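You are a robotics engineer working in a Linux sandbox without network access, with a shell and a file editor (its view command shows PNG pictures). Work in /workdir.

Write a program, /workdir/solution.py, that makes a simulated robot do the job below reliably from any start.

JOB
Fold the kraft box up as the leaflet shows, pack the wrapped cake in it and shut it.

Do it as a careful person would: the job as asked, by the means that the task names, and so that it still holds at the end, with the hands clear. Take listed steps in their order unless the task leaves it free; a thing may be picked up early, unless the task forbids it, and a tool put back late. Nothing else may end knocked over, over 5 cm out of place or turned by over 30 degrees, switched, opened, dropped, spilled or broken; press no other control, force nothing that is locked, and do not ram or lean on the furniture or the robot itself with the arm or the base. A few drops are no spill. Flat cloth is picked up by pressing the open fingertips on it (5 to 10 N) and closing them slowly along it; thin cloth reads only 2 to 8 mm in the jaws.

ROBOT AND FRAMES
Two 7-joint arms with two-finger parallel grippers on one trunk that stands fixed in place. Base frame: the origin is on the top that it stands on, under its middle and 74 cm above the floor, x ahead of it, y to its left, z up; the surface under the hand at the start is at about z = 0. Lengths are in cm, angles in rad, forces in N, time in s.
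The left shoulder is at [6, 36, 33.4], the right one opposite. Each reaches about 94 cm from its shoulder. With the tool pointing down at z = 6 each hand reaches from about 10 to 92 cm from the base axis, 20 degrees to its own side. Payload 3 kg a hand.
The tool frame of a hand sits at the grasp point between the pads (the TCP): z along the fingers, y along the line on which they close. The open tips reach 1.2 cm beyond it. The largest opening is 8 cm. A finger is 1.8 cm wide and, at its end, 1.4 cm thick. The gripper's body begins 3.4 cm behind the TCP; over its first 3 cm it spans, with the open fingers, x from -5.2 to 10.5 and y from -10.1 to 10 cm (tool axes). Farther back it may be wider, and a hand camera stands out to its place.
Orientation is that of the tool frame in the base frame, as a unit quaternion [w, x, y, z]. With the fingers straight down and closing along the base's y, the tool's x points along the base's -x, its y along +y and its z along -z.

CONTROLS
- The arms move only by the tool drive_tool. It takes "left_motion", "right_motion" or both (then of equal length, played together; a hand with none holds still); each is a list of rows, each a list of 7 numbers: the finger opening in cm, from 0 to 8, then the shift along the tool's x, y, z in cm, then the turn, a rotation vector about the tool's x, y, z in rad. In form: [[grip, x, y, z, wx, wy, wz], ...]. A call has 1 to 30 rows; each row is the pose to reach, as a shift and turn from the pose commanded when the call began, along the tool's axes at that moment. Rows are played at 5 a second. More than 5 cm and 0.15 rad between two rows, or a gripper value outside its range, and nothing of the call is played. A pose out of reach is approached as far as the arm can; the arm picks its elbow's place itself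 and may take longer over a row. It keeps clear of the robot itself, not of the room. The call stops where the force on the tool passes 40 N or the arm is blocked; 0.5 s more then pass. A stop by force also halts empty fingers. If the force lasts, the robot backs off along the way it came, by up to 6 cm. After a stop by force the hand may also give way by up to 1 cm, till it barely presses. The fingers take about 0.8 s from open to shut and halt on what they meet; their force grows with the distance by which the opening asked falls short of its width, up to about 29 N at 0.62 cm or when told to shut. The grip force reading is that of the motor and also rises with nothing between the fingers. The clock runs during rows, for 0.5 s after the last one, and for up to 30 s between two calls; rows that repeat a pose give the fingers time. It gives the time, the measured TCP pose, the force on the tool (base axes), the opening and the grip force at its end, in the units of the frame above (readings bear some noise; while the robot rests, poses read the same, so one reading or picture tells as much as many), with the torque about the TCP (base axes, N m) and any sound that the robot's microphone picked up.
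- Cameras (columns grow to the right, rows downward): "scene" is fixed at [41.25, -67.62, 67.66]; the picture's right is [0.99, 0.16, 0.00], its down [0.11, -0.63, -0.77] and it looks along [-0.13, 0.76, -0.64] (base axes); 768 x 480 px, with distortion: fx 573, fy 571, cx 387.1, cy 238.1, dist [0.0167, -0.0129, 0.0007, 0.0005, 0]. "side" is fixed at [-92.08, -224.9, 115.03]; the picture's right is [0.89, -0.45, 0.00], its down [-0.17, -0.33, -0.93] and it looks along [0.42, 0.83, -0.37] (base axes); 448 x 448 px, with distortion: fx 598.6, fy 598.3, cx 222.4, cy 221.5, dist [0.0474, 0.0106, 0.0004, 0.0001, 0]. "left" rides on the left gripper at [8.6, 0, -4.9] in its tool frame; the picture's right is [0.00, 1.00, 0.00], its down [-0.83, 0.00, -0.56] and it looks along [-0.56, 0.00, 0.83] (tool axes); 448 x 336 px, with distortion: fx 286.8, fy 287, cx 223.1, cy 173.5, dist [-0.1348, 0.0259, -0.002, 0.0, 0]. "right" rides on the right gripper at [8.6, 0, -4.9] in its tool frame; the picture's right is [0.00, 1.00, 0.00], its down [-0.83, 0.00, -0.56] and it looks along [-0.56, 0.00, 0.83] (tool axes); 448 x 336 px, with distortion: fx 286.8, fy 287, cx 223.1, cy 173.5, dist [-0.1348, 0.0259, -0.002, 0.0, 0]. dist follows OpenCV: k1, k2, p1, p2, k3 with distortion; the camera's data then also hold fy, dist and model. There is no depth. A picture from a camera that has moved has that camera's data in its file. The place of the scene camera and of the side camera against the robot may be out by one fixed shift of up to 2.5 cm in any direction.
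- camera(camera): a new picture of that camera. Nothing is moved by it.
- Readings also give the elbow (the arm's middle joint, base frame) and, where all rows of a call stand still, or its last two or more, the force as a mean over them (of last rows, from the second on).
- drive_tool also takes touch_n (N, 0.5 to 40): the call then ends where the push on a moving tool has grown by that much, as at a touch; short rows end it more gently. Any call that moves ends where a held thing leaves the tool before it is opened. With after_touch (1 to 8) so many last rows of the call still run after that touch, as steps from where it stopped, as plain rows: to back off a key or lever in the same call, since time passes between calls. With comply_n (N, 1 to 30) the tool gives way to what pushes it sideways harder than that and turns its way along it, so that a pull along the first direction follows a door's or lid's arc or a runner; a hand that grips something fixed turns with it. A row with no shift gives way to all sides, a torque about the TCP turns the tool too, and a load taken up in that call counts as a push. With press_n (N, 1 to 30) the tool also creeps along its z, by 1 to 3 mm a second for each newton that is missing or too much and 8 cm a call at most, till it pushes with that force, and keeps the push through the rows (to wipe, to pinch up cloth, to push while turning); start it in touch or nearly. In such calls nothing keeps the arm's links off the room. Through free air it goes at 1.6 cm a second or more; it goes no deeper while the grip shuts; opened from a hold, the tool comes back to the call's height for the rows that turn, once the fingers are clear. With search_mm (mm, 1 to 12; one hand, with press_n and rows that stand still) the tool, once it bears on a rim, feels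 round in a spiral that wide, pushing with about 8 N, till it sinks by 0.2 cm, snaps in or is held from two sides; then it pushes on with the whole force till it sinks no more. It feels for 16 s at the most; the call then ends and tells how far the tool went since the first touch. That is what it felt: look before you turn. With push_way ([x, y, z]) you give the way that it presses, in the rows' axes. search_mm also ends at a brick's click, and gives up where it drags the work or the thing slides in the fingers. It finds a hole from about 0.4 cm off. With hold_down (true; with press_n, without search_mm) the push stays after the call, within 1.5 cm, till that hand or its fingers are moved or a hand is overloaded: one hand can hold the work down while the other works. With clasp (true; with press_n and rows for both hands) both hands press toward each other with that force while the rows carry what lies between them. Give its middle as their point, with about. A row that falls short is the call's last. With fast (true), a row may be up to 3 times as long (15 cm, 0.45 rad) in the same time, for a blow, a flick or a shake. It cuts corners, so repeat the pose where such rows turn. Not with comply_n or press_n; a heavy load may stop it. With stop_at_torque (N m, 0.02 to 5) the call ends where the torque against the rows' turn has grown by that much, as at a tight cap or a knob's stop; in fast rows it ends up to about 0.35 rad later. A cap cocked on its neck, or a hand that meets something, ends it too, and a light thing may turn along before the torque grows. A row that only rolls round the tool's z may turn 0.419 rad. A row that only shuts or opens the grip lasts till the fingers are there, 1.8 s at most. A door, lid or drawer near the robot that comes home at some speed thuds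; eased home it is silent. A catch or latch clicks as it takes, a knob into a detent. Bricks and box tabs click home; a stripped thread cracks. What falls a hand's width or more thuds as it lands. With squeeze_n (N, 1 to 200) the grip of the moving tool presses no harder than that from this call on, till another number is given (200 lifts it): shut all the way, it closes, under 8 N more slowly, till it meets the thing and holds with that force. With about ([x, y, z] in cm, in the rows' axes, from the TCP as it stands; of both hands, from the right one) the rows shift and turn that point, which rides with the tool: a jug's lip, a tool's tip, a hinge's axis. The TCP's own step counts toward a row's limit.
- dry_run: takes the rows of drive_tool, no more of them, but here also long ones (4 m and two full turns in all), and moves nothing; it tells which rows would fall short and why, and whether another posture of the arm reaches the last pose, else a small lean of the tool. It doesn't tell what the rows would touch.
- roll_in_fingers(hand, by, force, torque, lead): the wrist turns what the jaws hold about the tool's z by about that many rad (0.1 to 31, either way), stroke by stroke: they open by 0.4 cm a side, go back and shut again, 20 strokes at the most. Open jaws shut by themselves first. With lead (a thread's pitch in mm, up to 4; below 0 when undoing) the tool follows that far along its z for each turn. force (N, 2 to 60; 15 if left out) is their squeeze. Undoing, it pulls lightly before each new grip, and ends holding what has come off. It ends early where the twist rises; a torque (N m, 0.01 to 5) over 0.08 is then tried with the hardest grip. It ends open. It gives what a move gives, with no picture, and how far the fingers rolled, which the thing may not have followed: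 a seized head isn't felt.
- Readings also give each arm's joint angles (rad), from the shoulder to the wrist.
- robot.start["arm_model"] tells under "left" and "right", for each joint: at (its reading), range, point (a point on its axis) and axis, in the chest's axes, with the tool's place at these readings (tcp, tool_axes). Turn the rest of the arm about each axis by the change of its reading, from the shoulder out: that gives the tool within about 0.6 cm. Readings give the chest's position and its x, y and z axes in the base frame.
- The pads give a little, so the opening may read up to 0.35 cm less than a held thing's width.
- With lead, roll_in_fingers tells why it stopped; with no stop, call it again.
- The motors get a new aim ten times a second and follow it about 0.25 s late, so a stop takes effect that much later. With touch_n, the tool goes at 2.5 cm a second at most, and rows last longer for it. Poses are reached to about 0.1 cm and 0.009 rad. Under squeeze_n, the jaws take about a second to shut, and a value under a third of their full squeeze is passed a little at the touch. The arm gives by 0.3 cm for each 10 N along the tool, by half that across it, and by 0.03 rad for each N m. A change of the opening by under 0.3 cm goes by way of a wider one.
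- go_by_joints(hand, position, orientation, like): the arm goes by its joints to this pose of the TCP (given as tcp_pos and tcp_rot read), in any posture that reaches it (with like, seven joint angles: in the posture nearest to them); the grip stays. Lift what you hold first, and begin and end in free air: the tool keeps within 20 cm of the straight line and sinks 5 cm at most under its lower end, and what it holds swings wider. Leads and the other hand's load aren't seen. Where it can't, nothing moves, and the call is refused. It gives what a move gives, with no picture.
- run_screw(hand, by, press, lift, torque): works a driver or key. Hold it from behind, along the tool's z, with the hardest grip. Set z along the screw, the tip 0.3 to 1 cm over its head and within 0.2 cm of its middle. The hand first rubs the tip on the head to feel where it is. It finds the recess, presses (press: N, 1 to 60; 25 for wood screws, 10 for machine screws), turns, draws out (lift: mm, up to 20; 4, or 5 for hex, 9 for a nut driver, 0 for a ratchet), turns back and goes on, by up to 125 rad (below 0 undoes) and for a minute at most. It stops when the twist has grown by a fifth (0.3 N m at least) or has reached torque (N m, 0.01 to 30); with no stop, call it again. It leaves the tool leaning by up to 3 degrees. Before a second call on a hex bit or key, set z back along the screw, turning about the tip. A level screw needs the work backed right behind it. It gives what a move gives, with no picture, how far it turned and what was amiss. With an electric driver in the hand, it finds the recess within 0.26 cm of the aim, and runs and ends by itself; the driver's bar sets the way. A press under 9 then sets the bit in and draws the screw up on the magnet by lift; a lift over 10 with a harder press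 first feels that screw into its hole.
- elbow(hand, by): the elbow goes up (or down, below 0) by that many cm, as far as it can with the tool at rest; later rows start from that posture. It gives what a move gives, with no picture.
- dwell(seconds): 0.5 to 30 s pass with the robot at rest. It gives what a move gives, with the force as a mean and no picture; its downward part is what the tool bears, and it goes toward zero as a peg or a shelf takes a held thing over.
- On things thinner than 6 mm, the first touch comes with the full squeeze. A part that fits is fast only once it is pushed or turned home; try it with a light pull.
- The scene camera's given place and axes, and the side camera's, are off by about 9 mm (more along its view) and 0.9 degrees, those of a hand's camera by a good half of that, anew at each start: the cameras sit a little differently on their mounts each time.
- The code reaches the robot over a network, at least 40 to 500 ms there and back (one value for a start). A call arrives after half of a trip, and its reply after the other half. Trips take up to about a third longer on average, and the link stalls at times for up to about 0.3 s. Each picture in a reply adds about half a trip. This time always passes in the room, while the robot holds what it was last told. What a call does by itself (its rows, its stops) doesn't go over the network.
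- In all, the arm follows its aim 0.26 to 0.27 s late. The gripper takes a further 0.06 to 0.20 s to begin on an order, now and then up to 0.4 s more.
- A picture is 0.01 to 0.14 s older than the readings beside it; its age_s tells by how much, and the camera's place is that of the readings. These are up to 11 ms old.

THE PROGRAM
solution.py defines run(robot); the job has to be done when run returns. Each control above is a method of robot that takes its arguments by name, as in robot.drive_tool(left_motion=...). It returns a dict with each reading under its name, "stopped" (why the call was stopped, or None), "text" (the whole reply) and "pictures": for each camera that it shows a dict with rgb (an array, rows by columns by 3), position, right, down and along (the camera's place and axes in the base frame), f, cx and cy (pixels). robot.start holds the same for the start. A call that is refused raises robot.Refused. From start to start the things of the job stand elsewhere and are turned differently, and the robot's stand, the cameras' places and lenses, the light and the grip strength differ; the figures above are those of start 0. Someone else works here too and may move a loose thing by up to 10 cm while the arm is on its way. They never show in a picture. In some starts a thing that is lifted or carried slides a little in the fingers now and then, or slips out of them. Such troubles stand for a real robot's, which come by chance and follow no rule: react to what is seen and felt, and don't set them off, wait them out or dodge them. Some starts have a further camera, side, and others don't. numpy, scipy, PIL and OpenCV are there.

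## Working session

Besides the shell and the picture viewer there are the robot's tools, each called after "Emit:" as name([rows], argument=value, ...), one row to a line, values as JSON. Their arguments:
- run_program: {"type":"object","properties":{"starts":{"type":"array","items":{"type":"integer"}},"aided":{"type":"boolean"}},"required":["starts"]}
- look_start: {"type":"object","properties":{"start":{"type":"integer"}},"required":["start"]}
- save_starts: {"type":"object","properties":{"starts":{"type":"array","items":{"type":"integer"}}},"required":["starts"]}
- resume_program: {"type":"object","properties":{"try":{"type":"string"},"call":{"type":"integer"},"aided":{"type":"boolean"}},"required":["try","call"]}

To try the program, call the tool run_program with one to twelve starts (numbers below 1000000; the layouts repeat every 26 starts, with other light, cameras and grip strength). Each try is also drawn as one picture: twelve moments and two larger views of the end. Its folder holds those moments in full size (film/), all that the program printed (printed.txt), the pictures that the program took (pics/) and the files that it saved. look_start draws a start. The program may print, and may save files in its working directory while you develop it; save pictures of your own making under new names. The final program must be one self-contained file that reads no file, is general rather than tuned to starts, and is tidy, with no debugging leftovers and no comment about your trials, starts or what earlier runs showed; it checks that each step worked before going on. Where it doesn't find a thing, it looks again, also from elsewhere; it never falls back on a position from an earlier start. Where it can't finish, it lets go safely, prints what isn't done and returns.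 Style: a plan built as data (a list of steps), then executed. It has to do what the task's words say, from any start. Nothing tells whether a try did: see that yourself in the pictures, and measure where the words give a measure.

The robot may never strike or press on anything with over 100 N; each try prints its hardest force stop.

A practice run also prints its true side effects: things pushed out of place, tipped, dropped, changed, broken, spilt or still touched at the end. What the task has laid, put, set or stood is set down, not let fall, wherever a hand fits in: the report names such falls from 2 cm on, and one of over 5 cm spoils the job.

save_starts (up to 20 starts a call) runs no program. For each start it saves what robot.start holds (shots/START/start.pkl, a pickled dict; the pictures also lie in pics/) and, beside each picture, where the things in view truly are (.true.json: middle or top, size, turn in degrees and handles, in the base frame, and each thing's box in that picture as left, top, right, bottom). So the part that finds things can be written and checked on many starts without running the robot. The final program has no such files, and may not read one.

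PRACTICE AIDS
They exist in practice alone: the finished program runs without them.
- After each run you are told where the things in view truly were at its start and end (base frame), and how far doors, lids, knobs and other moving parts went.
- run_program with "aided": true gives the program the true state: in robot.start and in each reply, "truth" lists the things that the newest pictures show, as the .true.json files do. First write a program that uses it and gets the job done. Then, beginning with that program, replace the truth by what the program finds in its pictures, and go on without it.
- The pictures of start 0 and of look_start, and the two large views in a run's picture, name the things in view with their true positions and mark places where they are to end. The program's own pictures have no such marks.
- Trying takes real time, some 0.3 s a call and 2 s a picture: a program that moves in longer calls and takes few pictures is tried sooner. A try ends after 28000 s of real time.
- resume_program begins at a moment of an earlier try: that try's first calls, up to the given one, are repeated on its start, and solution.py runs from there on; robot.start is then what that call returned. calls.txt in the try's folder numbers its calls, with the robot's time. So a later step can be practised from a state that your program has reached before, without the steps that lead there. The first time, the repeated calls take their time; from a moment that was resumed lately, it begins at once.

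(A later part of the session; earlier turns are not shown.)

```bash
cd /workdir && cat src/a_geo.py src/b_arm.py
```

```text
import re
from functools import partial
from itertools import groupby, product

import cv2
import numpy as np
from scipy import ndimage, optimize, sparse
from scipy.linalg import block_diag
from scipy.sparse.csgraph import dijkstra
from scipy.spatial import cKDTree
from scipy.spatial.transform import Rotation

rad, norm = np.radians, np.linalg.norm
EU, EV, UP = np.eye(3)
SIDE = {'left': 1, 'right': -1}
OTHER = {'left': 'right', 'right': 'left'}


class Failed(Exception):
    """A step did not do what it should."""


# ---------------------------------------------------------------- geometry

def vec(*x):
    return np.array(x, float)


def unit(v):
    return v / np.maximum(norm(v, axis=-1, keepdims=True), 1e-9)


def dot(a, b):
    return (a * b).sum(-1, keepdims=True)


def cos(degrees):
    return np.cos(rad(degrees))


def sin(degrees):
    return np.sin(rad(degrees))


def wrap(angle):
    return (angle + np.pi) % (2 * np.pi) - np.pi


def turn(rotvec):
    return Rotation.from_rotvec(rotvec).as_matrix()


def rotvec(R):
    return Rotation.from_matrix(R).as_rotvec()


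def yawed(yaw):
    c, s, o = np.cos(yaw), np.sin(yaw), np.zeros_like(yaw)
    return np.stack([c, -s, o, s, c, o, o, o, o + 1], -1).reshape(np.shape(yaw) + (3, 3))


def tool(z, x):
    """Tool axes with the fingers along z and the camera on the side of x."""
    z = unit(np.asarray(z, float))
    x = unit(x - z * (x @ z))
    return np.c_[x, np.cross(z, x), z]


def placed(place, points):
    """Points of a thing that stands at place (x, y, yaw), in the base frame; place may be an array."""
    return points @ np.swapaxes(yawed(place[..., 2]), -1, -2) + (place * [1, 1, 0])[..., None, :]


def posed(place, p, R):
    """A tool pose given in the frame of a thing at place, in the base frame."""
    Z = yawed(place[..., 2])
    return Z @ p + place * [1, 1, 0], Z @ R


def around(corners, step):
    """Points along a closed outline, at most step apart."""
    corners = np.asarray(corners, float)
    return np.concatenate([np.linspace(a, b, int(np.ceil(norm(b - a) / step)), endpoint=False)
                           for a, b in zip(corners, np.roll(corners, -1, 0))])


def rect(u0, u1, v0, v1):
    return [(u0, v0), (u1, v0), (u1, v1), (u0, v1)]


# ---------------------------------------------------------------- the card
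# Box frame: the middle of the base, u to the right, v toward the lid, z up.

CARD = 0.2
HALF_U, HALF_V, WALL = 8.58, 6.1, 7.18
EAR_U, TOP, INNER = 8.33, 0.48, 7.0
LID_V, LID, WING_U, WING, TUCK = HALF_V + WALL, 11.97, 7.75, 6.35, 6.6
TRAY, CAKE, LEAFLET = vec(13, 19, 1.2), vec(5.6, 12.5, 4.6), vec(42, 19.3, 26.5)
CAKE_GRIP, TRAY_FLOOR = 4.15, 0.4


def cut_panels():
    """Each panel of the flat blank: its parent, a point on its crease, its way out, its outline."""
    tuck_v, top_u = LID_V + LID, HALF_U + WALL
    tuck = [(7.35, 0), (7.35, 4.9), (6.8, 6.15), (5.5, TUCK + 0.1)]
    panels = {
        'base': (None, None, None, rect(-HALF_U, HALF_U, -HALF_V, HALF_V)),
        'front': ('base', -HALF_V * EV, -EV, rect(-EAR_U, EAR_U, -LID_V, -HALF_V)),
        'back': ('base', HALF_V * EV, EV, rect(-EAR_U, EAR_U, HALF_V, LID_V)),
        'lid': ('back', LID_V * EV, EV, rect(-WING_U, WING_U, LID_V, tuck_v)),
        'tuck': ('lid', tuck_v * EV, EV, [(s * u, tuck_v + v) for s in (1, -1) for u, v in tuck[::s]])}
    ear = [(EAR_U, 6.3), (14, 6.3), (14, 11.5), (11.7, 12.9), (EAR_U, 13.1)]
    wing = [(WING_U, 13.5), (10, 14.1), (12, 15.6), (14.15, 18.4), (14.15, 22.5), (WING_U, 24.9)]
    inner = [(top_u + TOP + u, v) for u, v in ((0, -5.9), (INNER, -5.55), (INNER, 5.55), (0, 5.9))]
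    for s in (1, -1):
        for name, parent, crease, outline in (
                ('front ear', 'front', EAR_U, [(u, -v) for u, v in ear]),
                ('back ear', 'back', EAR_U, ear),
                ('wing', 'lid', WING_U, wing),
                ('outer', 'base', HALF_U, rect(HALF_U, top_u, -HALF_V, HALF_V)),
                ('top', ('outer', s), top_u, rect(top_u, top_u + TOP, -HALF_V, HALF_V)),
                ('inner', ('top', s), top_u + TOP, inner)):
            panels[name, s] = (parent, s * crease * EU, s * EU, [(s * u, v) for u, v in outline])
    return panels


PANELS = cut_panels()


def hinged(angles):
    """Turn and shift of every panel from its flat place, for crease angles in degrees."""
    frames = {}
    for name, (parent, crease, way, _) in PANELS.items():
        R, t = np.eye(3), CARD / 2 * UP
        if parent:
            R, t = frames[parent]
            bend = turn(np.cross(way, UP) * rad(angles.get(name, 0)))
            R, t = R @ bend, t + R @ (crease - bend @ crease)
        frames[name] = R, t
    return frames


def folded(angles):
    """Corners of every panel in the box frame."""
    return {name: np.pad(PANELS[name][3], ((0, 0), (0, 1))) @ R.T + t for name, (R, t) in hinged(angles).items()}


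def card_points(*states):
    """Points along the card's edges, in all of the given states of its creases."""
    points = np.concatenate([around(c, 2.5) for angles in states for c in folded(angles).values()])
    return points[np.unique(np.round(points / 2.0), axis=0, return_index=True)[1]]


# ---------------------------------------------------------------- the arms

HAND = np.array(
    [(0, 0, 0, 1.6), (0, 0, -2.6, 2.4)]
    + [(0, y, z, 3.0) for y in (-7.4, -3.7, 0, 3.7, 7.4) for z in (-6.2, -9)]
    + [(-3.6, 0, -6.6, 2.4), (5, 0, -8, 1.9), (7.4, 0, -7.3, 1.9), (9.7, 0, -6.6, 2.1)]
    + [(0, 0, -14, 4.6), (0, 0, -18, 4.6), (0, 0, -22, 4.9), (0, 0, -25, 5.5)])
RADII = np.r_[HAND[:, 3], 4.8, 5.4, 6.2, 5.6, 5.2, 6.5, 6.5, 6.5, 7, 6.5, 6.5]
SWAY = np.r_[0.5 + 0 * HAND[:, 3], 0.5, 0.5, 0.5, 0.8, 1, 1.5, 1.5, 2, 2, 1.5, 1]
LOWEST, HIGHEST = vec(-2.8, -1.65, -2.8, 0.75, -2.75, -0.5, -3.54), vec(2.8, 1.65, 2.8, 3.03, 2.75, 3, 1.97)
LEVER, ARM_LEVER = vec(10, 10, 10, 30, 10, 15, 15), vec(55, 55, 35, 45, 25, 25, 11)
LINKS = np.array([(0, 0, 0), (0, 0, 0), (0, 0, 31.6), (8.25, 0, 0), (-8.25, 0, 38.4), (0, 0, 0), (-8.8, 0, 10.7)])


def shoulder(hand):
    return vec(6, 36 * SIDE[hand], 33.4)


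def cover(hand, p, R, elbow, wrist, fore, y6):
    """Centres of the spheres that cover an arm; fore runs along the forearm and y6 along the wrist's hinge."""
    S, mid, bulge = shoulder(hand), wrist - 22 * fore, -SIDE[hand] * y6
    links = [(p - 20.7 * R[..., 2] + wrist) / 2, wrist, *(wrist + (8 - k / 12) * bulge - k * fore for k in (0, 6, 12)),
             mid, (2 * mid + elbow) / 3, (mid + 2 * elbow) / 3, elbow, (2 * elbow + S) / 3, (elbow + 2 * S) / 3]
    return np.concatenate([p[..., None, :] + HAND[:, :3] @ np.swapaxes(R, -1, -2), np.stack(links, -2)], -2)


def forward(hand, q):
    """Tool poses and covering spheres for rows of joint angles."""
    p, R, joints = shoulder(hand), np.eye(3), []
    for i, link in enumerate(LINKS):
        p = p + R @ link
        R = R @ turn(q[:, i:i + 1] * (EV if i % 2 else -SIDE[hand] * UP))
        joints.append((p, R))
    p = p + 10 * R[..., 2]
    return p, R, cover(hand, p, R, joints[3][0], joints[4][0], joints[4][1][..., 2], joints[4][1][..., 1])


def spun(v, axis, angle):
    along = dot(v, axis) * axis
    return along + np.cos(angle) * (v - along) + np.sin(angle) * np.cross(axis, v)


def spare_reach(q):
    """How far joint angles are from the ends of their ranges, roughly in cm at the tool."""
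    return np.minimum((q - LOWEST) * LEVER, (HIGHEST - q) * LEVER).min(-1)


def posture(hand, p, R):
    """The elbow-up posture for tool poses: joint angles, spare reach, spheres."""
    s, S, x, z = SIDE[hand], shoulder(hand), R[..., 0], R[..., 2]
    a, b = np.hypot(31.6, 8.25), np.hypot(38.4, 8.25)
    lead_a, lead_b = np.arctan2(8.25, 31.6), np.arctan2(8.25, 38.4)
    flange = p - 20.7 * z
    offset = ahead = unit(np.cross(z, np.cross(UP, flange - S)))
    aside = np.cross(ahead, z)
    for last in (False, False, False, True):
        wrist = flange - 8.8 * offset
        d = wrist - S
        out, D = unit(d * [1, 1, 0]), np.clip(norm(d, axis=-1, keepdims=True), 8, 71.5)
        q2 = np.arctan2(dot(d, out), d[..., 2:]) - np.arccos((a * a + D * D - b * b) / (2 * a * D)) - lead_a
        q4 = np.pi + lead_a + lead_b - np.arccos((a * a + b * b - D * D) / (2 * a * b))
        fore = out * np.sin(q2 + q4) + UP * np.cos(q2 + q4)
        if not last:
            u, v = dot(fore, ahead), dot(fore, aside)
            offset = unit(v * aside + ahead * (u + (0.3 - np.minimum(u, 0)) * np.maximum(1 - (v / 0.4) ** 2, 0)))
    line, y6 = unit(d), np.cross(offset, z)
    level = dot(fore, line) * dot(line, y6)
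    u, v = dot(fore, y6) - level, dot(np.cross(line, fore), y6)
    share = -level / np.maximum(np.hypot(u, v), 1e-9)
    swing = np.arctan2(v, u) - np.copysign(np.arccos(np.clip(share, -1, 1)), v)
    fore, y4, upper, bent = (spun(w, line, swing) for w in (
        fore, np.cross(UP, out), *(out * np.sin(k) + UP * np.cos(k) for k in (q2, q2 + lead_a))))
    y2 = unit(np.cross(UP, upper + 1e-6 * out))
    y2 = y2 * np.copysign(1, dot(y2, y4))
    q = np.concatenate([
        s * np.arctan2(y2[..., :1], y2[..., 1:2]), np.arctan2(dot(upper, np.cross(y2, UP)), upper[..., 2:]),
        -s * np.arctan2(dot(y4, np.cross(upper, y2)), dot(y4, y2)), q4,
        -s * np.arctan2(dot(y6, np.cross(fore, y4)), dot(y6, y4)), np.arctan2(dot(fore, offset), dot(fore, z)),
        wrap(-s * np.arctan2(dot(x, y6), -dot(x, offset)) + 0.785) - 0.785], -1)
    spare = np.minimum.reduce([spare_reach(q), 10 * (1 - abs(swing[..., 0])), 20 * (0.97 - abs(share[..., 0]))])
    return q, spare, cover(hand, p, R, S + a * bent, wrist, fore, y6)


def arm_gap(P, Q, radii=RADII):
    """Least gap between two arms' spheres."""
    d = (P * P).sum(-1)[..., :, None] + (Q * Q).sum(-1)[..., None, :] - 2 * P @ np.swapaxes(Q, -1, -2)
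    return (np.sqrt(np.maximum(d, 0)) - radii[:, None] - radii).min((-1, -2))


def body_gap(P, own=0):
    """Distance of points to the robot's mast and its arms' columns, but for the column on side own."""
    x, y, z = P[..., 0], P[..., 1], P[..., 2]
    d = np.minimum(np.maximum(np.hypot(np.maximum(x, np.minimum(0, x + 8)), y) - 5.5, z - 11),
                   np.hypot((x + 0.4 * np.maximum(z - 8, 0)) * 0.93, y) - np.interp(z, [12, 22], [3.3, 5.4]))
    for s in (1, -1):
        d = np.minimum(d, np.maximum(np.hypot(np.maximum(x - 6, np.minimum(0, x + 1)), y - 36 * s) - 9.3, z - 14))
        if s != own:
            r = np.hypot(x - 6, y - 36 * s)
            d = np.minimum(d, np.minimum(np.maximum(r - 7.5, z - 33), np.hypot(r, z - 33.4) - 14.8))
    return d


def block_gap(P, place, size, sloped=False):
    """Distance of points to a block on the table; a sloped one leans back along its y."""
    X = (P - place * [1, 1, 0]) @ yawed(place[2])
    u, v, w = abs(X[..., 0]) - size[0] / 2, abs(X[..., 1]) - size[1] / 2, X[..., 2] - size[2]
    d = np.sqrt(np.maximum(u, 0) ** 2 + np.maximum(v, 0) ** 2 + np.maximum(w, 0) ** 2)
    d = d + np.minimum(np.maximum(np.maximum(u, v), w), 0)
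    return np.maximum(d, 0.46 * X[..., 2] - 0.89 * (X[..., 1] + size[1] / 2)) if sloped else d
```

```bash
cd /workdir && cat src/c_ops.py
```

```text
# ---------------------------------------------------------------- the folds, as data
# A fold is a list of moves in the box frame. A move is (kind, paths, options); paths gives each of the
# roles 'work' and 'hold' its waypoints (position, axes, opening).

TIP, FINGER_X, FINGER_Y = 1.23, 0.9, 1.45
BOTH = 1, -1
PINCHES = {'front': [(0, 0, 1), (0, 0, -1), (1, 30, 1), (-1, 30, 1)],
           'tuck': [(0, 0, 1), (0, 0, -1), (1, 25, 1), (-1, 25, 1), (1, 25, -1), (-1, 25, -1)]}
PRESSES = [(u, v, yaw) for u, v in ((0, 0), (0, 19), (0, -9.5), (12, 0), (-12, 0), (19.5, 0), (-19.5, 0))
           for yaw in (0, 90, 180, 270)]
# Ways to hold the blank down beside the working hand: turn, lean, side of the camera, sideways shift.
STAYS = sorted({(s * yaw, lean, flip, s * off) for s in BOTH for yaw, lean, flips, off in (
    (0, 10, BOTH, 0), (0, 25, BOTH, 0), (0, 40, [-1], 0), (30, 10, BOTH, 0), (30, 40, [-1], 0),
    (30, 40, [-1], -3.5), (55, 25, BOTH, 0), (55, 25, [1], -3.5)) for flip in flips})


def move(kind, options=None, **paths):
    return kind, {role: p if isinstance(p, list) else [p] for role, p in paths.items()}, options or {}


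def pause(seconds):
    return move('wait', dict(seconds=seconds))


def fold(moves, states, after, grasp=None, ground=(), mishaps=()):
    """states: the crease angles that the card passes through; after: those it ends with, or else mishaps;
    grasp: how the other hand holds the box meanwhile; ground: points that need the table under them."""
    return dict(moves=moves, states=states, after=after, grasp=grasp, mishaps=mishaps,
                ground=np.array([(u, v, 0) for u, v in [*rect(-6, 6, -4, 4), *ground]], float))


def rest(angle):
    """The angle that a crease springs back to."""
    return round(0.62 * (angle - 10))


def shifted(way, by, opening=None):
    return way[0] + by, way[1], way[2] if opening is None else opening


def backed(way, by, opening=None):
    return shifted(way, -by * way[1][:, 2], opening)


def on_panel(angles, name, point, z, x, opening=0):
    """A waypoint that is fixed to a panel; point, z and x are given as the blank lies flat."""
    R, t = hinged(angles)[name]
    return R @ point + t, R @ tool(z, x), opening


def chain(back, pitch, heading):
    """Crease angles from the slopes of the back wall, the lid and the tuck flap."""
    return {'back': back, 'lid': pitch - back, 'tuck': heading - pitch}


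def while_held(state, flap):
    if flap == 'front':
        return {'front': 90}
    if state.get('back', 0) < 30:
        return chain(0, 0, 68)
    return chain(84, 3, 68)


def pinch_way(angles, flap, end, lean, flip):
    """The jaws on a raised flap: at its middle, or toward one end and leaning away over it."""
    _, crease, way, _ = PANELS[flap]
    depth, off = (5.8 if end else 5.1, 5.5) if flap == 'front' else (5.1 if end else 4.7, 4.3)
    along = (end or 1) * EU
    return on_panel(angles, flap, crease + depth * way + end * off * EU, -sin(lean) * along - cos(lean) * way, flip * along)


def press_way(u, v, yaw):
    """An edge of the shut fingers on the flat card."""
    R = tool(-UP, vec(cos(yaw), sin(yaw), 0)) @ turn(rad(15) * EU)
    return vec(u, v, CARD) - R @ vec(0, FINGER_Y, TIP), R, 0


def grasp_way(state, grasp):
    return press_way(*grasp) if grasp in PRESSES else pinch_way(while_held(state, grasp[0]), *grasp)


def pinch_path(state, grasp):
    """The waypoints from a free flap to the flap as it is held; the first has the jaws at a slant that they can take."""
    flap, held = grasp[0], while_held(state, grasp[0])
    free = {name: state.get(name, 0) for name in held}
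    slope = sum(free.values())
    near = {**free, flap: free[flap] + np.clip(slope, 62, 105) - slope}
    path = [pinch_way({n: near[n] + k * (held[n] - near[n]) for n in held}, *grasp) for k in np.linspace(0, 1, 5)]
    return [(pinch_way(free, *grasp)[0], *path[0][1:]), *path]


def hand_gap(way, points):
    """Gap between the body of a hand and raised points of the card."""
    centres, points = way[0] + HAND[2:, :3] @ way[1].T, points[points[:, 2] > 1]
    return (cKDTree(points).query(centres)[0] - HAND[2:, 3]).min()


def rolled(way, side, angle, pivot):
    """A waypoint that rides on the box as its one side is lifted about a line pivot cm toward the other."""
    R, at = turn(-side * rad(angle) * EV), -side * pivot * EU
    return at + R @ (way[0] - at), R @ way[1], way[2]


def nose_on(angles, name, along, flip):
    """Gives the waypoints that put the side of the shut fingers behind a flap, r cm from its crease."""
    parent, crease, way, _ = PANELS[name]
    Rp, tp = hinged(angles)[parent]

    def nose(angle, r, lean=22, lift=0.0):
        R = tool(-sin(lean) * way - cos(lean) * UP, flip * way)
        corner = (r * cos(angle) + 0.1 * sin(angle)) * way + (r * sin(angle) - 0.1 * cos(angle) + lift) * UP
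        return Rp @ (crease + along + corner - R @ vec(-flip * FINGER_X, 0, TIP)) + tp, Rp @ R, 0

    return nose


def jaws_at(way, flip, point, across, lean, opening):
    """Jaws that close along way and lean out along it; point lies on the line of their tips, across cm beyond its middle."""
    z, y = -sin(lean) * way - cos(lean) * UP, cos(lean) * way - sin(lean) * UP
    return point - TIP * z - across * y, tool(z, flip * np.cross(way, UP)), opening


def astride(way, flip, near, far):
    """Jaws that have one fingertip on each of two points."""
    lean = np.degrees(np.arctan2(near[2] - far[2], (far - near) @ way))
    return jaws_at(way, flip, (near + far) / 2, 0, lean, norm(far - near))


def leave(nose, angle):
    return move('go', work=[nose(a, 4.5) for a in np.linspace(angle - 20, angle / 2 - 15, 4)] + [nose(angle / 2 - 5, 11, 10)])


def lift_flap(state, name, share, flip, how):
    """Hold the blank down; catch the edge of a flap with the side of the fingers and push the flap upright."""
    _, crease, way, _ = PANELS[name]
    edge, goal, along = (WALL, 105, 6 * share) if name == 'front' else (TUCK, 112, 4.4 * share)
    hold_turn, hold_lean, hold_flip, off = how
    off *= -way[1]
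    if state.get(name, 0) > 35 or abs(along + off) > 6.1:
        return None
    nose, away = nose_on({}, name, along * EU, flip), yawed(rad(hold_turn)) @ -way
    R = tool(-sin(hold_lean) * away - cos(hold_lean) * UP, hold_flip * away)
    stay = crease + (along + off) * EU - 11.2 * way + CARD * UP - R @ vec(hold_flip * FINGER_X, 0, TIP), R, 4
    catch = [move('enter', work=nose(0, edge + 1.5, lift=10))] if state.get(name, 0) > 10 else [
        move('enter', work=nose(0, edge + 0.6, 0, 7)),
        move('settle', work=[nose(0, edge + 0.5, 0, 0.6), nose(0, edge + 0.4, 0, 0.06)]),
        move('go', dict(step=0.3), work=nose(0, edge - 0.5, 0, 0.06)),
        move('go', work=[nose(a, edge - 0.5, 0, 0.06) for a in np.linspace(7, 42, 6)]),
        move('go', work=nose(0, edge + 1.5, 10, 5))]
    over = [nose(a, np.interp(a, [9, 50, 100], [edge - 0.6, edge - 2, 3.8])) for a in np.linspace(9, goal, goal // 7)]
    moves = [move('enter', hold=shifted(stay, 7 * UP)), move('press', hold=stay), *catch,
             move('go', work=[nose(9, edge + 1.2), *over]), pause(4), leave(nose, goal), move('go', hold=shifted(stay, 8 * UP))]
    states = [{**state, name: a} for a in (0, 45, 90, goal)]
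    if hand_gap(stay, card_points(*states[1:])) > 0.8:
        return fold(moves, states[:3], {name: rest(goal)}, None, [(crease + k * way)[:2] for k in (3, -12)], [{name: 22}])


def raise_walls(state, pinch, along, flip):
    """Fold the front wall flat and hold the base by it; push the lid up to it by the tuck flap, so the back wall folds."""
    grasp, nose = ('tuck', *pinch), nose_on({}, 'front', along * EU, flip)

    def tuck(back, pitch, heading):
        return pinch_way(chain(back, pitch, heading), *grasp)

    def taut(angle):
        return shifted(tuck(angle, angle, 56 + 0.6 * angle), vec(0, 0.7, 0.5 * sin(angle)))

    over = [(b, max(b - 136, -12), 62) for b in (60, 75, 90, 105, 120, 130, 138)]
    moves = [
        move('enter', work=nose(30, WALL + 0.8, 3, 7)),
        move('go', work=[nose(30, WALL + 0.8, 3), *(nose(a, 5, max(3, (a - 84) / 3)) for a in np.linspace(60, 150, 10))]),
        move('bear', dict(force=13), work=[]),
        move('go', dict(step=2.5), hold=[taut(a) for a in (3, 3, 3, 10, 20, 30, 40, 50, 60, 70)]),
        pause(4),
        move('go', dict(step=4.9), hold=[*map(taut, (60, 50, 40, 30, 20, 12)), tuck(27, 1, 58)]),
        move('go', dict(step=1), hold=tuck(45, -12, 60)),
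        move('go', dict(step=1.5), hold=[tuck(*k) for k in over]),
        pause(5),
        move('go', hold=[tuck(b, 3, 68) for b in (120, 105, 84)]),
        move('lift', work=[]),
        move('go', work=[nose(a, 4.5, (a - 80) / 3) for a in (145, 120, 95, 80)] + [nose(85, 11, 0)])]
    after = {'front': 95, **chain(66, -11, 49), **{('front ear', s): -35 for s in BOTH}}
    states = [state, {**state, 'front': 90, **chain(70, 70, 98)}, {**state, **after}]
    if state.get('back', 0) < 30:
        return fold(moves, states, after, grasp, ground=[(0, 6)])


def turn_ear(state, pinch, wall, s, flip):
    """Take an ear between the fingers from above and turn it well past square."""
    name, w = (wall + ' ear', s), 1 if wall == 'back' else -1
    now = state.get(name, 0)

    def fork(angle, opening=0, lift=0):
        point = vec(s * (EAR_U + 4.2), w * (HALF_V + 5.4 + lift), 0)
        return on_panel({wall: 88, name: angle}, name, point, -w * EV, flip * s * EU, opening)

    moves = [
        move('go', hold=pinch_way(chain(87, 3, 68), 'tuck', *pinch)),
        move('enter', work=fork(now, 5, 8)),
        move('go', work=fork(now, 5)),
        move('pinch', dict(force=10), work=fork(now)),
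        move('carry', work=[fork(a) for a in np.linspace(now, 140, 10)[1:]]),
        pause(5),
        move('go', work=[fork(a) for a in (125, 110, 95, 82)] + [fork(82, 2.5)] * 3 + [fork(82, 2.5, 6)])]
    if now < 65 and state.get(('outer', s), 0) < 80:
        return fold(moves, [{**state, **while_held(state, 'tuck')}], {name: 81}, ('tuck', *pinch), mishaps=[{name: 35}])


def roll_side(state, pinch, s, flip):
    """Tip the box to get under a side's three panels, curl them over the ears and squeeze the inner wall home."""
    def at(u, z):
        return vec(s * u, 0, z)

    def inner(outer, heading, r):
        mid = (outer + heading) / 2
        return at(HALF_U + WALL * cos(outer) + TOP * cos(mid) + r * cos(heading) + 0.1 * sin(heading),
                  0.1 + WALL * sin(outer) + TOP * sin(mid) + r * sin(heading) - 0.1 * cos(heading))

    def vee(outer, heading, r, height):
        return astride(s * EU, flip, inner(outer, heading, r), at(HALF_U + height * cos(outer) + 0.1, 0.1 + height * sin(outer)))

    jaws = partial(jaws_at, s * EU, flip)
    grasp = ('tuck', *pinch)
    stay = pinch_way(chain(83, 22, 75), *grasp)
    lifts = [(8, jaws(at(21, 3.5), 4, 30, 8)), (4, jaws(at(20.6, 5), 4, 30, 8)), (0, jaws(inner(24, 42, 5.2), 4, 28, 8))]
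    curl = [jaws(inner(o, h, 5), g / 2, 25, g) for o, h, g in ((36, 62, 8), (48, 84, 7), (60, 108, 6), (72, 132, 5), (82, 155, 4))]
    again = [jaws(inner(o, h, 5), -3.5 - FINGER_Y, 40, 7) for o, h in ((45, 85), (58, 110), (68, 132))]
    squeeze = [vee(*k) for k in ((76, 152, 4.5, 5.7), (85, 180, 4.3, 5), (89, 210, 4.3, 4), (90, 240, 4.3, 3.3), (90, 258, 4.3, 3.1))]
    home = jaws(at(HALF_U - TOP / 2, 3.2), 0, 0, 0.72)
    moves = [
        move('go', hold=[stay, rolled(stay, s, 10, 11)]),
        move('travel', work=jaws(at(26.5, 9), 4, 30, 8)),
        move('settle', work=jaws(at(24.5, 4.5), 4, 30, 8)),
        move('go', dict(step=1.5), work=[jaws(at(23, 1.6), 4, 30, 8), jaws(at(21.1, 1.6), 4, 30, 8)]),
        move('go', dict(step=1.5), work=[w for _, w in lifts], hold=[rolled(stay, s, a, 11) for a, _ in lifts]),
        *[move('go', dict(step=1.5), work=w) for w in curl],
        pause(2),
        move('go', work=[curl[-2], curl[-3], jaws(at(17, 11), 3.5, 25, 7), jaws(at(19, 16), 3.5, 30, 7),
                         jaws(at(20, 15), -5, 35, 7), jaws(at(19, 10), -5, 40, 7)]),
        *[move('go', dict(step=1.5), work=w) for w in again],
        *[move('go', dict(step=1), work=w) for w in squeeze],
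        move('click', work=home),
        move('go', work=[shifted(home, 0, 3), shifted(home, 0, 3), shifted(home, 9 * UP, 3)]),
        move('go', hold=grasp_way(state, grasp))]
    held = {**state, **while_held(state, 'tuck')}
    shut = {'back': 85, 'lid': -85, 'front': 85, **{(name, s): 90 for name in ('outer', 'top', 'inner', 'front ear', 'back ear')}}
    mishaps = [dict(zip([('outer', s), ('top', s), ('inner', s)], angles))
               for angles in ((20, 8, 3), (48, 22, 5), (58, 25, 40), (79, 65, 110))]
    if state.get(('outer', s), 0) < 80:
        states = [held, {**held, ('outer', s): 10}, {**held, ('outer', s): 40, ('top', s): 15}]
        return fold(moves, states, shut, grasp, mishaps=mishaps)


def fold_wing(state, pinch, s, flip):
    """Hold the lid out level by the tuck flap, and push a wing so far over that it springs back to square."""
    held, name = {**state, **while_held(state, 'tuck')}, ('wing', s)
    nose = nose_on(held, name, 17.3 * EV, flip)
    over = [nose(a, 4.2, np.interp(a, [30, 90, 160], [45, 25, 19])) for a in np.linspace(-20, 160, 16)]
    under = [nose(a, r, 45) for a, r in ((-25, WING + 2.5), (-35, WING + 0.7), (-38, 5.3))]
    moves = [move('enter', work=nose(0, WING + 2.5, 45, 4)), move('go', dict(step=2), work=under + over),
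             pause(4), leave(nose, 160)]
    if state.get(name, 0) < 85:
        return fold(moves, [held, {**held, name: 90}], {name: 93}, ('tuck', *pinch), mishaps=[{name: 45}])


def cake_grip(along, flip, lean=0, askew=0):
    """The jaws across the cake, in the cake's frame."""
    return vec(0, along, CAKE_GRIP), yawed(rad(askew)) @ tool(-UP, flip * EV) @ turn(rad(lean) * EV), 8


def lower_cake(state, flip):
    """Set the cake down in the middle of the box."""
    grip = vec(0, 0.1, CARD + CAKE_GRIP), tool(-UP, flip * EU), 0
    moves = [move('enter', work=shifted(grip, 11 * UP)), move('go', work=shifted(grip, 1.2 * UP)),
             move('touch', dict(force=4), work=shifted(grip, -0.6 * UP)), move('open', work=shifted(grip, 0, 6.6)),
             move('go', work=shifted(grip, 11 * UP, 6.6))]
    if 'cake' not in state:
        return fold(moves, [state], {'cake': 1})


def shut_lid(state, flip):
    """Swing the lid up by its tuck flap; then ride it down between the jaws, which bend the flap in behind the front wall."""
    def out(angle):
        return vec(0, cos(angle), sin(angle))

    def on_lid(pitch, from_end):
        return vec(0, HALF_V, 0.1) + WALL * out(85) + (LID - from_end) * out(pitch) + 0.1 * out(pitch - 90)

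    def on_tuck(pitch, bend, r, off=0.0):
        return on_lid(pitch, 0) - 0.1 * out(pitch - 90) + r * out(pitch + bend) + (0.1 + off) * out(pitch + bend - 90)

    def shove(pitch, bend, r, lean):
        off = FINGER_Y / 2 * abs(sin(pitch + bend + lean))
        return jaws_at(EV, flip, on_tuck(pitch, bend, r, off), -4 - FINGER_Y / 2, lean, 8)

    def ride(pitch, bend, from_end, r):
        return astride(EV, flip, on_tuck(pitch, bend, r), on_lid(pitch, from_end))

    def push(pitch, from_end, lean):
        return jaws_at(EV, flip, on_lid(pitch, from_end), 4, lean, 8)

    def slowly(*ways):
        return [move('go', dict(step=0.7), work=list(ways))]

    swing = [shove(p, 57 + p / 10, np.interp(p, [0, 70, 106], [3.8, 4.3, 5.6]), max(25, 40 - p / 3)) for p in range(2, 107, 13)]
    behind = shifted(swing[0], 2.5 * EV)
    moves = [
        move('enter', work=backed(behind, 7)),
        move('go', work=behind),
        *slowly(*swing),
        *slowly(*(ride(*k) for k in ((114, 70, 3.4, 5.2), (120, 82, 4.2, 5.3), (125, 96, 4.6, 5.3), (129, 109, 4.8, 5.3)))),
        pause(3),
        *slowly(*(ride(pitch, 109, 4.8, 5.3) for pitch in (135, 141, 146))),
        *slowly(ride(153, 107, 5.5, 4.1)),
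        *slowly(*(push(*k) for k in ((158, 6, -6), (165, 5.5, 0), (172, 4, 0)))),
        move('touch', dict(force=6), work=push(184, 3, 0)),
        pause(8),
        move('go', work=shifted(push(180, 3, 0), 9 * UP))]
    after = {'lid': 95, 'tuck': 85}
    if state['lid'] < 85:
        return fold(moves, [state, {**state, 'lid': 5}, {**state, **after}], after)


def above_table(job):
    ways = [way for _, paths, _ in job['moves'] for path in paths.values() for way in path]
    return min((p[2] + HAND[2:, :3] @ R[2] - HAND[2:, 3]).min() for p, R, _ in ways) > 0


def variants(build, state, *choices):
    return [dict(job, choice=c) for c in product(*choices) if (job := build(state, *c)) and above_table(job)]
```

```bash
cd /workdir && cat src/d_plan.py src/e_rig.py
```

```text
# ---------------------------------------------------------------- where and how to work

AMPLE, SCANT = 2.2, -0.5
SHELF_DEPTH, SHELF_HEIGHT = 24, 74


def park_way(hand):
    return vec(32, 48 * SIDE[hand], 36), tool(-UP, -EU), 8


def grasps_in(state):
    """The ways to hold the box: by an upright flap, else by pressing on it."""
    return [(flap, *way) for flap, ways in PINCHES.items() if state.get(flap, 0) > 35 for way in ways] or PRESSES


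def can_slide(state, grasp):
    """The loaded box is too heavy to be led by its lid."""
    return grasp[0] == 'front' or 'cake' not in state


def key_frames(moves, first):
    """The pairs of hand poses that a fold passes through, the most different first; a parked hand is left out."""
    now, frames = dict(first), []
    for _, paths, _ in moves:
        for ways in zip(*paths.values()):
            now.update(zip(paths, ways))
            frames.append(dict(now))
    marks = np.array([[np.r_[f[r][0], 12 * f[r][1].ravel()] if r in f else np.full(12, 99.0) for r in ('work', 'hold')]
                      for f in frames])
    chosen, far = [], norm(marks - marks[0], axis=-1).max(-1) % 200 + 1e3
    while far.max() > 2.5:
        chosen.append(far.argmax())
        far = np.minimum(far, norm(marks - marks[chosen[-1]], axis=-1).max(-1))
    return [frames[i] for i in chosen]


class Room:
    """What stands about on the table, and how much room that leaves to the card and the arms (cm)."""

    def __init__(self, low=(-44, -66), high=(58, 66), edges=None, things=()):
        """low, high: the walls; edges: the table's along x, once it has been seen; things: name -> (place, size)."""
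        self.low, self.high, self.edges, self.things = vec(*low), vec(*high), edges, dict(things)
        self.parked = {h: posture(h, *park_way(h)[:2])[2] for h in SIDE}

    def without_cake(self):
        return Room(self.low, self.high, self.edges, {k: v for k, v in self.things.items() if k != 'cake'})

    def things_gap(self, P):
        """Distance of points to the walls, a shelf along them and the things; an unseen table may bear tall things anywhere."""
        x, y = (np.minimum(P[..., i] - self.low[i], self.high[i] - P[..., i]) for i in (0, 1))
        d = np.minimum(np.minimum(x, y), np.maximum(x - SHELF_DEPTH, SHELF_HEIGHT - P[..., 2]))
        for name, (place, size) in self.things.items():
            d = np.minimum(d, block_gap(P, place, size, sloped=name == 'leaflet'))
        return d if self.edges else np.minimum(d, P[..., 2] - LEAFLET[2])

    def on_table(self, places, points):
        x = placed(places, points)[..., 0]
        return np.minimum(x.min(-1) - self.edges[0], self.edges[1] - x.max(-1))

    def card_room(self, places, points):
        room = np.empty(len(places))
        for i in range(0, len(places), 2000):
            P = placed(places[i:i + 2000], points)
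            room[i:i + 2000] = np.minimum(self.things_gap(P).min(-1), body_gap(P[:, points[:, 2] > 0.5]).min(-1, initial=99) + 0.5)
        return 0.6 + 0.8 * room

    def arm_room(self, hand, p, R):
        q, spare, S = posture(hand, p, R)
        gap = (np.minimum(body_gap(S, SIDE[hand]), self.things_gap(S)) - RADII)[..., :-2].min(-1)
        return np.minimum(spare, gap), S, q

    def frame_room(self, places, ways):
        """Room for hands whose waypoints are given in the box frame; a hand without one is parked."""
        room, spheres = np.full(len(places), np.inf), dict(self.parked)
        for hand, (p, R, _) in ways.items():
            mine, spheres[hand], _ = self.arm_room(hand, *posed(places, p, R))
            room = np.minimum(room, mine)
        live = room > -1
        left, right = (S[live] if S.ndim == 3 else S for S in spheres.values())
        room[live] = np.minimum(room[live], arm_gap(left, right, RADII + SWAY))
        return room

    def entry_room(self, places, state, hand, grasp):
        """Room for a hand on its way into a grasp."""
        first = press_way(*grasp) if grasp in PRESSES else pinch_path(state, grasp)[0]
        return np.minimum(*(self.arm_room(hand, *posed(places, *way[:2]))[0] for way in (first, backed(first, 7))))

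    def exit_room(self, places, state):
        """Room for the best of the grasps by which the box could be moved on."""
        return np.max([np.minimum(self.frame_room(places, {hand: grasp_way(state, grasp)}),
                                  self.entry_room(places, state, hand, grasp))
                       for hand, grasp in product(SIDE, grasps_in(state)) if can_slide(state, grasp)], 0)

    def fold_room(self, places, room, job, worker, state, least=SCANT):
        """Room for a fold at each place; room is what the card alone has there."""
        hands = {'work': worker, 'hold': OTHER[worker]}
        room = np.minimum(room, self.on_table(places, job['ground']))
        for frame in key_frames(job['moves'], {'hold': grasp_way(state, job['grasp'])} if job['grasp'] else {}):
            live = np.flatnonzero(room > least)
            if len(live):
                ways = {hands[role]: way for role, way in frame.items()}
                room[live] = np.minimum(room[live], self.frame_room(places[live], ways))
        return room


def shortfall(room):
    return np.maximum(AMPLE - room, 0) ** 2


class Routes:
    """The cheapest ways to slide the card from its place to any other, with changes of grasp."""

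    def __init__(self, room, place, state, held, shunned=()):
        """held: the present grasp; shunned: grasps and folds that have failed."""
        self.room, self.state, self.shunned, self.flat = room, state, shunned, grasps_in(state) == PRESSES
        self.points = card_points(state)
        self.grasps = list(product(SIDE, grasps_in(state)))
        self.least = min(0.3, self.card_room(place[None])[0] - 0.7)
        steps = np.arange(-4, 41, 2.0) + place[0] % 2, np.arange(-31, 31, 2.0) + (place[1] + 1) % 2
        grid = np.stack(np.meshgrid(*steps, place[2] + rad(np.arange(0, 10 if self.flat else 360, 10)), indexing='ij'), -1)
        self.places = grid.reshape(-1, 3)
        self.start = np.argmin(norm(self.places - place, axis=1))
        self.places[self.start] = place
        n, card = len(self.places), self.card_room(self.places)
        live = np.flatnonzero(card > self.least)
        index = np.arange(n).reshape(grid.shape[:3])
        a = np.r_[index[1:].ravel(), index[:, 1:].ravel(), index.ravel()]
        b = np.r_[index[:-1].ravel(), index[:, :-1].ravel(), np.roll(index, 1, 2).ravel()]
        rows, columns, costs = [], [], []
        for k, grasp in enumerate(self.grasps, 1):
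            arm = np.full(n, -np.inf)
            arm[live] = self.grasp_room(self.places[live], grasp)
            good, cost = arm > 0.3, 0.2 + 0.1 * shortfall(np.maximum(np.minimum(arm, card), -5))
            link, takes = good[a] & good[b] & can_slide(state, grasp[1]), np.flatnonzero(good)
            takes = takes[room.entry_room(self.places[takes], state, *grasp) > 0]
            rows += [k * n + a[link], takes]
            columns += [k * n + b[link], k * n + takes]
            costs += [(cost[a] + cost[b])[link] / 2, 3 + 5 * cost[takes] + 15 * shunned.count(grasp)]
        graph = sparse.csr_matrix((np.concatenate(costs), (np.concatenate(rows), np.concatenate(columns))),
                                  shape=(n * (len(self.grasps) + 1),) * 2)
        first = self.start + (n * (1 + self.grasps.index(held)) if held in self.grasps else 0)
        cost, self.before = dijkstra(graph, False, first, return_predecessors=True)
        self.cost = cost.reshape(-1, n)

    def card_room(self, places):
        ground = np.pad(rect(-3, 3, -3, 9 if self.flat else 3), ((0, 0), (0, 1)))
        return np.minimum(self.room.card_room(places, self.points), self.room.on_table(places, ground))

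    def grasp_room(self, places, grasp):
        way = grasp_way(self.state, grasp[1])
        room = self.room.frame_room(places, {grasp[0]: way})
        return np.minimum(room, self.room.on_table(places, way[0][None]) - 4) if self.flat else room

    def layer(self, grasp):
        return 1 + self.grasps.index(grasp) if grasp else 0

    def legs(self, goal, grasp):
        """The way to a place as a list of (grasp, places), with needless corners cut."""
        n, nodes = len(self.places), [self.layer(grasp) * len(self.places) + goal]
        while self.before[nodes[-1]] >= 0:
            nodes.append(self.before[nodes[-1]])
        return [(self.grasps[k - 1], self.straightened(self.grasps[k - 1], self.places[[i % n for i in run]]))
                for k, run in groupby(nodes[::-1], lambda i: i // n) if k]

    def straightened(self, grasp, places):
        def room(P):
            return np.minimum(self.card_room(P), self.grasp_room(P, grasp))

        places[:, 2] = np.unwrap(places[:, 2])
        had, path, i = np.minimum(room(places), AMPLE), [places[:1]], 0
        while i < len(places) - 1:
            for j in range(len(places) - 1, i, -1):
                line = np.linspace(places[i], places[j], 2 + int(norm((places[j] - places[i]) * [1, 1, 16]) / 1.5))[1:]
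                if j == i + 1 or room(line).min() > had[i:j + 1].min() - 0.2:
                    break
            path.append(line)
            i = j
        return np.concatenate(path)


def choose(routes, jobs, reluctance=1, workers=SIDE):
    """The variant of a fold, the working hand and the place that leave most room for least sliding about."""
    best, room, cards = (np.inf,), routes.room, {}
    reached = np.flatnonzero(np.isfinite(routes.cost).any(0))
    places = routes.places[reached]
    for job, worker in product(jobs, workers):
        key = repr(job['states'])
        if key not in cards:
            cards[key] = room.card_room(places, card_points(*job['states']))
            if 'cake' in job['after'] or routes.flat:
                cards[key] = np.minimum(cards[key], room.exit_room(places, {**routes.state, **job['after']}) - 1)
        grasp = (OTHER[worker], job['grasp']) if job['grasp'] else None
        effort = reluctance * routes.cost[routes.layer(grasp), reached] + 15 * routes.shunned.count((worker, job['choice']))
        live = np.flatnonzero(effort + 6 * shortfall(cards[key]) < best[0])
        if len(live):
            spare = room.fold_room(places[live], cards[key][live], job, worker, routes.state)
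            cost = np.where(spare > SCANT, effort[live] + 6 * shortfall(spare), np.inf)
            if cost.min() < best[0]:
                best = cost.min(), job, worker, grasp, reached[live[cost.argmin()]], spare[cost.argmin()]
    if len(best) == 1:
        raise Failed('there is no place with room for it')
    _, job, worker, grasp, goal, spare = best
    return job, worker, routes.legs(goal, grasp), spare


def detours(hand, ends, count, random):
    """Postures to pass through between two others: drawn back or up from either, and high over the way between."""
    share = np.r_[np.arange(count) % 2, random.random(count)][:, None]
    p, R, _ = forward(hand, ends[0] + share * (ends[1] - ends[0]))
    up = random.random((count, 1))
    p[:count] += random.uniform(2, 15, (count, 1)) * (up * UP - (1 - up) * R[:count, :, 2]) + random.normal(0, 1.5, (count, 3))
    p[count:] += random.normal(0, 10, (count, 3)) + 10 * UP
    R[count::2] = yawed(random.uniform(-np.pi, np.pi, len(R[count::2]))) @ tool(-UP, EU)
    q = np.r_[posture(hand, p, R)[0], ends[np.arange(count) % 2] + random.normal(0, 0.25, (count, 7))]
    return q[spare_reach(q) > 0]


def clear_way(hand, ends, gaps, random, direct=True):
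    """Postures from one end to the other, joined by straight runs in joint space that keep clear of everything.

    gaps(q) gives the arm's distance to each kind of obstacle; close to an end it may be as small as it is there."""
    def free(q):
        far = norm((q[:, None] - ends) * ARM_LEVER, axis=-1, keepdims=True)
        return (gaps(q) > np.minimum(want, (had - 0.2 + slope * far).min(1))).all(-1)

    had = gaps(ends)
    for want, slope, count in ((2.5, 0.15, 20), (2, 0.1, 50), (1.2, 0.05, 80), (0.6, 0.02, 120)):
        stops = detours(hand, ends, count, random)
        nodes, checked = np.r_[ends, stops[free(stops)]], set()
        lengths = norm((nodes[:, None] - nodes) * ARM_LEVER, axis=-1) + 20
        lengths[0, 1] = lengths[1, 0] = lengths[0, 1] * direct
        for _ in range(5 * count):
            before, path = dijkstra(lengths, indices=1, return_predecessors=True)[1], [0]
            while before[path[-1]] >= 0:
                path.append(before[path[-1]])
            if len(path) == 1:
                break
            for i, j in zip(path, path[1:]):
                if (i, j) not in checked and not free(np.linspace(nodes[i], nodes[j], int(lengths[i, j] / 2))).all():
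                    lengths[i, j] = lengths[j, i] = 0
                    break
                checked.add((i, j))
            else:
                return nodes[path]
    raise Failed('there is no clear way for an arm')


def cake_room(room, card, hand, places, grip):
    """Room for a hand that has a grip on the cake, at each of the cake's places."""
    way = cake_grip(*grip)
    spare = np.minimum(*(room.frame_room(places, {hand: w}) for w in (way, backed(way, 5))))
    body = way[0] + HAND[2:, :3] @ way[1].T
    near = (card.query(placed(places, body))[0] - HAND[2:, 3]).min(-1)
    return np.minimum(spare, np.minimum(near, (body[:, 2] - HAND[2:, 3]).min() + 0.5))


def best_grip(room, card, place, hands, slanted):
    """The grip that picks the cake up with most room; a slanted one will do only to shift it."""
    grips = product((0, 2, -2, 3.5, -3.5), BOTH, range(-36, 37, 9), (0, 20, -20)) if slanted else product([0], BOTH, [0], [0])
    options = []
    for hand, grip in product(hands, list(grips)):
        spare = cake_room(room, card, hand, place[None], grip)[0]
        options.append((6 * shortfall(spare) + grip[0] ** 2 / 3 + abs(grip[2]) / 20 + abs(grip[3]) / 8, spare, hand, grip))
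    return min(options)[1:]


def resting_place(room, card, place, first, grip, second):
    """A free place where one hand can set the cake down from a slanted grip and a hand can take it upright."""
    steps = np.arange(-24, 25, 2.0), np.arange(-30, 31, 2.0), rad(np.arange(-90, 91, 15))
    shifts = np.stack(np.meshgrid(*steps), -1).reshape(-1, 3)
    rim = np.pad(around(rect(-4.2, 4.2, -6.3, 6.3), 3), ((0, 0), (0, 1)), constant_values=1)
    places = place + shifts
    P = placed(places, rim)
    free = np.minimum.reduce([room.things_gap(P), body_gap(P), card.query(P)[0] - 1.5]).min(-1)
    free = np.minimum(free, room.on_table(places, rim))
    places, shifts, free = places[free > 1], shifts[free > 1], free[free > 1]
    upright = np.maximum(*(cake_room(room, card, second, places, (0, flip)) for flip in BOTH))
    spare = np.minimum.reduce([free, upright - 1, cake_room(room, card, first, places, grip)])
    if spare.max(initial=-1) < 0:
        raise Failed('there is no free place to take a new grip on the cake')
    return places[np.argmin(6 * shortfall(spare) + 0.1 * norm(shifts * [1, 1, 8], axis=1))]


# ---------------------------------------------------------------- driving the robot

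class Rig:
    """The robot's controls, with absolute waypoints in the base frame."""

    def __init__(self, robot):
        self.robot, self.last, self.clicks = robot, robot.start, 0
        self.aim = {hand: self.measured(hand) for hand in SIDE}

    def call(self, control, **arguments):
        reply = getattr(self.robot, control)(**arguments)
        if 'left_tcp_pos' in reply:
            self.last = reply
        self.clicks += str(reply.get('heard', '')).count('click')
        DEBUG.reply(reply)
        return reply

    def reading(self, hand, name):
        return np.array(self.last[f'{hand}_{name}'], float)

    def measured(self, hand):
        R = Rotation.from_quat(np.roll(self.reading(hand, 'tcp_rot'), -1)).as_matrix()
        return self.reading(hand, 'tcp_pos'), R, float(np.clip(self.reading(hand, 'gripper_width'), 0, 8))

    def spheres(self, hand):
        return forward(hand, self.reading(hand, 'joint angles')[None])[2][0]

    def resync(self, hand):
        """Count further moves from where the hand really is."""
        self.aim[hand] = *self.measured(hand)[:2], self.aim[hand][2]

    def play(self, paths, step=4.0, **options):
        """Move hands through waypoints; tells whether they came to the end."""
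        rows, at = {hand: [] for hand in paths}, {hand: self.aim[hand] for hand in paths}
        for ways in zip(*paths.values()):
            to = dict(zip(paths, ways))
            turns = {h: rotvec(at[h][1].T @ to[h][1]) for h in paths}
            n = max(1, *(int(np.ceil(max(norm(to[h][0] - at[h][0]) / step, norm(turns[h]) / 0.14) - 1e-6)) for h in paths))
            for h in paths:
                (p, R, g), (q, _, G) = at[h], to[h]
                rows[h] += [(p + (q - p) * k, R @ turn(turns[h] * k), g + (G - g) * k) for k in np.arange(1, n + 1) / n]
            at = to
        done = 0
        while done < len(rows[h]):
            motions, part = {}, {hand: rows[hand][done:done + 30] for hand in paths}
            for hand in paths:
                p0, R0, _ = self.aim[hand]
                motions[hand + '_motion'] = [np.r_[np.clip(g, 0, 8), R0.T @ (p - p0), rotvec(R0.T @ R)].tolist()
                                             for p, R, g in part[hand]]
            reply = self.call('drive_tool', **motions, **options)
            self.aim.update({hand: part[hand][-1] for hand in paths})
            DEBUG.motion(self, motions, options)
            miss = max(norm(self.measured(hand)[0] - self.aim[hand][0]) for hand in paths)
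            if not reply['stopped'] and ('out of reach' not in reply['text'] or miss < 0.3):
                done += 30
                continue
            for hand in paths:
                self.resync(hand)
            slipped = re.search(r'row (\d+).*left the tool', reply['stopped'] or '')
            if not slipped:
                return False
            rest = {hand: rows[hand][done + int(slipped[1]) - 1:] for hand in paths}
            return self.play(rest, step, **options)
        return True

    def go(self, paths, **options):
        if not self.play(paths, **options):
            raise Failed('a hand was stopped on its way')

    def settle(self, hand, way):
        """Reach a waypoint in free air as exactly as the readings allow."""
        for _ in range(3):
            self.resync(hand)
            self.go({hand: [way, way]})
            miss = abs(self.measured(hand)[0] - way[0])
            if miss.max() < 0.05 and miss[2] < 0.025:
                break
        self.resync(hand)

    def jump(self, hand, q):
        """Go to a posture by the joints; if that is refused, lead the tool along the same way."""
        now = self.reading(hand, 'joint angles')
        p, R, _ = forward(hand, np.linspace(now, q, 3 + int(norm(q - now) / 0.2))[1:])
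        try:
            reply = self.call('go_by_joints', hand=hand, position=p[-1].tolist(), like=q.tolist(),
                              orientation=np.roll(Rotation.from_matrix(R[-1]).as_quat(), 1).tolist())
        except self.robot.Refused as e:
            DEBUG.log('   jump refused', str(e)[:150])
            return self.go({hand: [(*pose, self.aim[hand][2]) for pose in zip(p, R)]})
        self.resync(hand)
        if reply['stopped']:
            raise Failed('an arm was stopped on its way')
```

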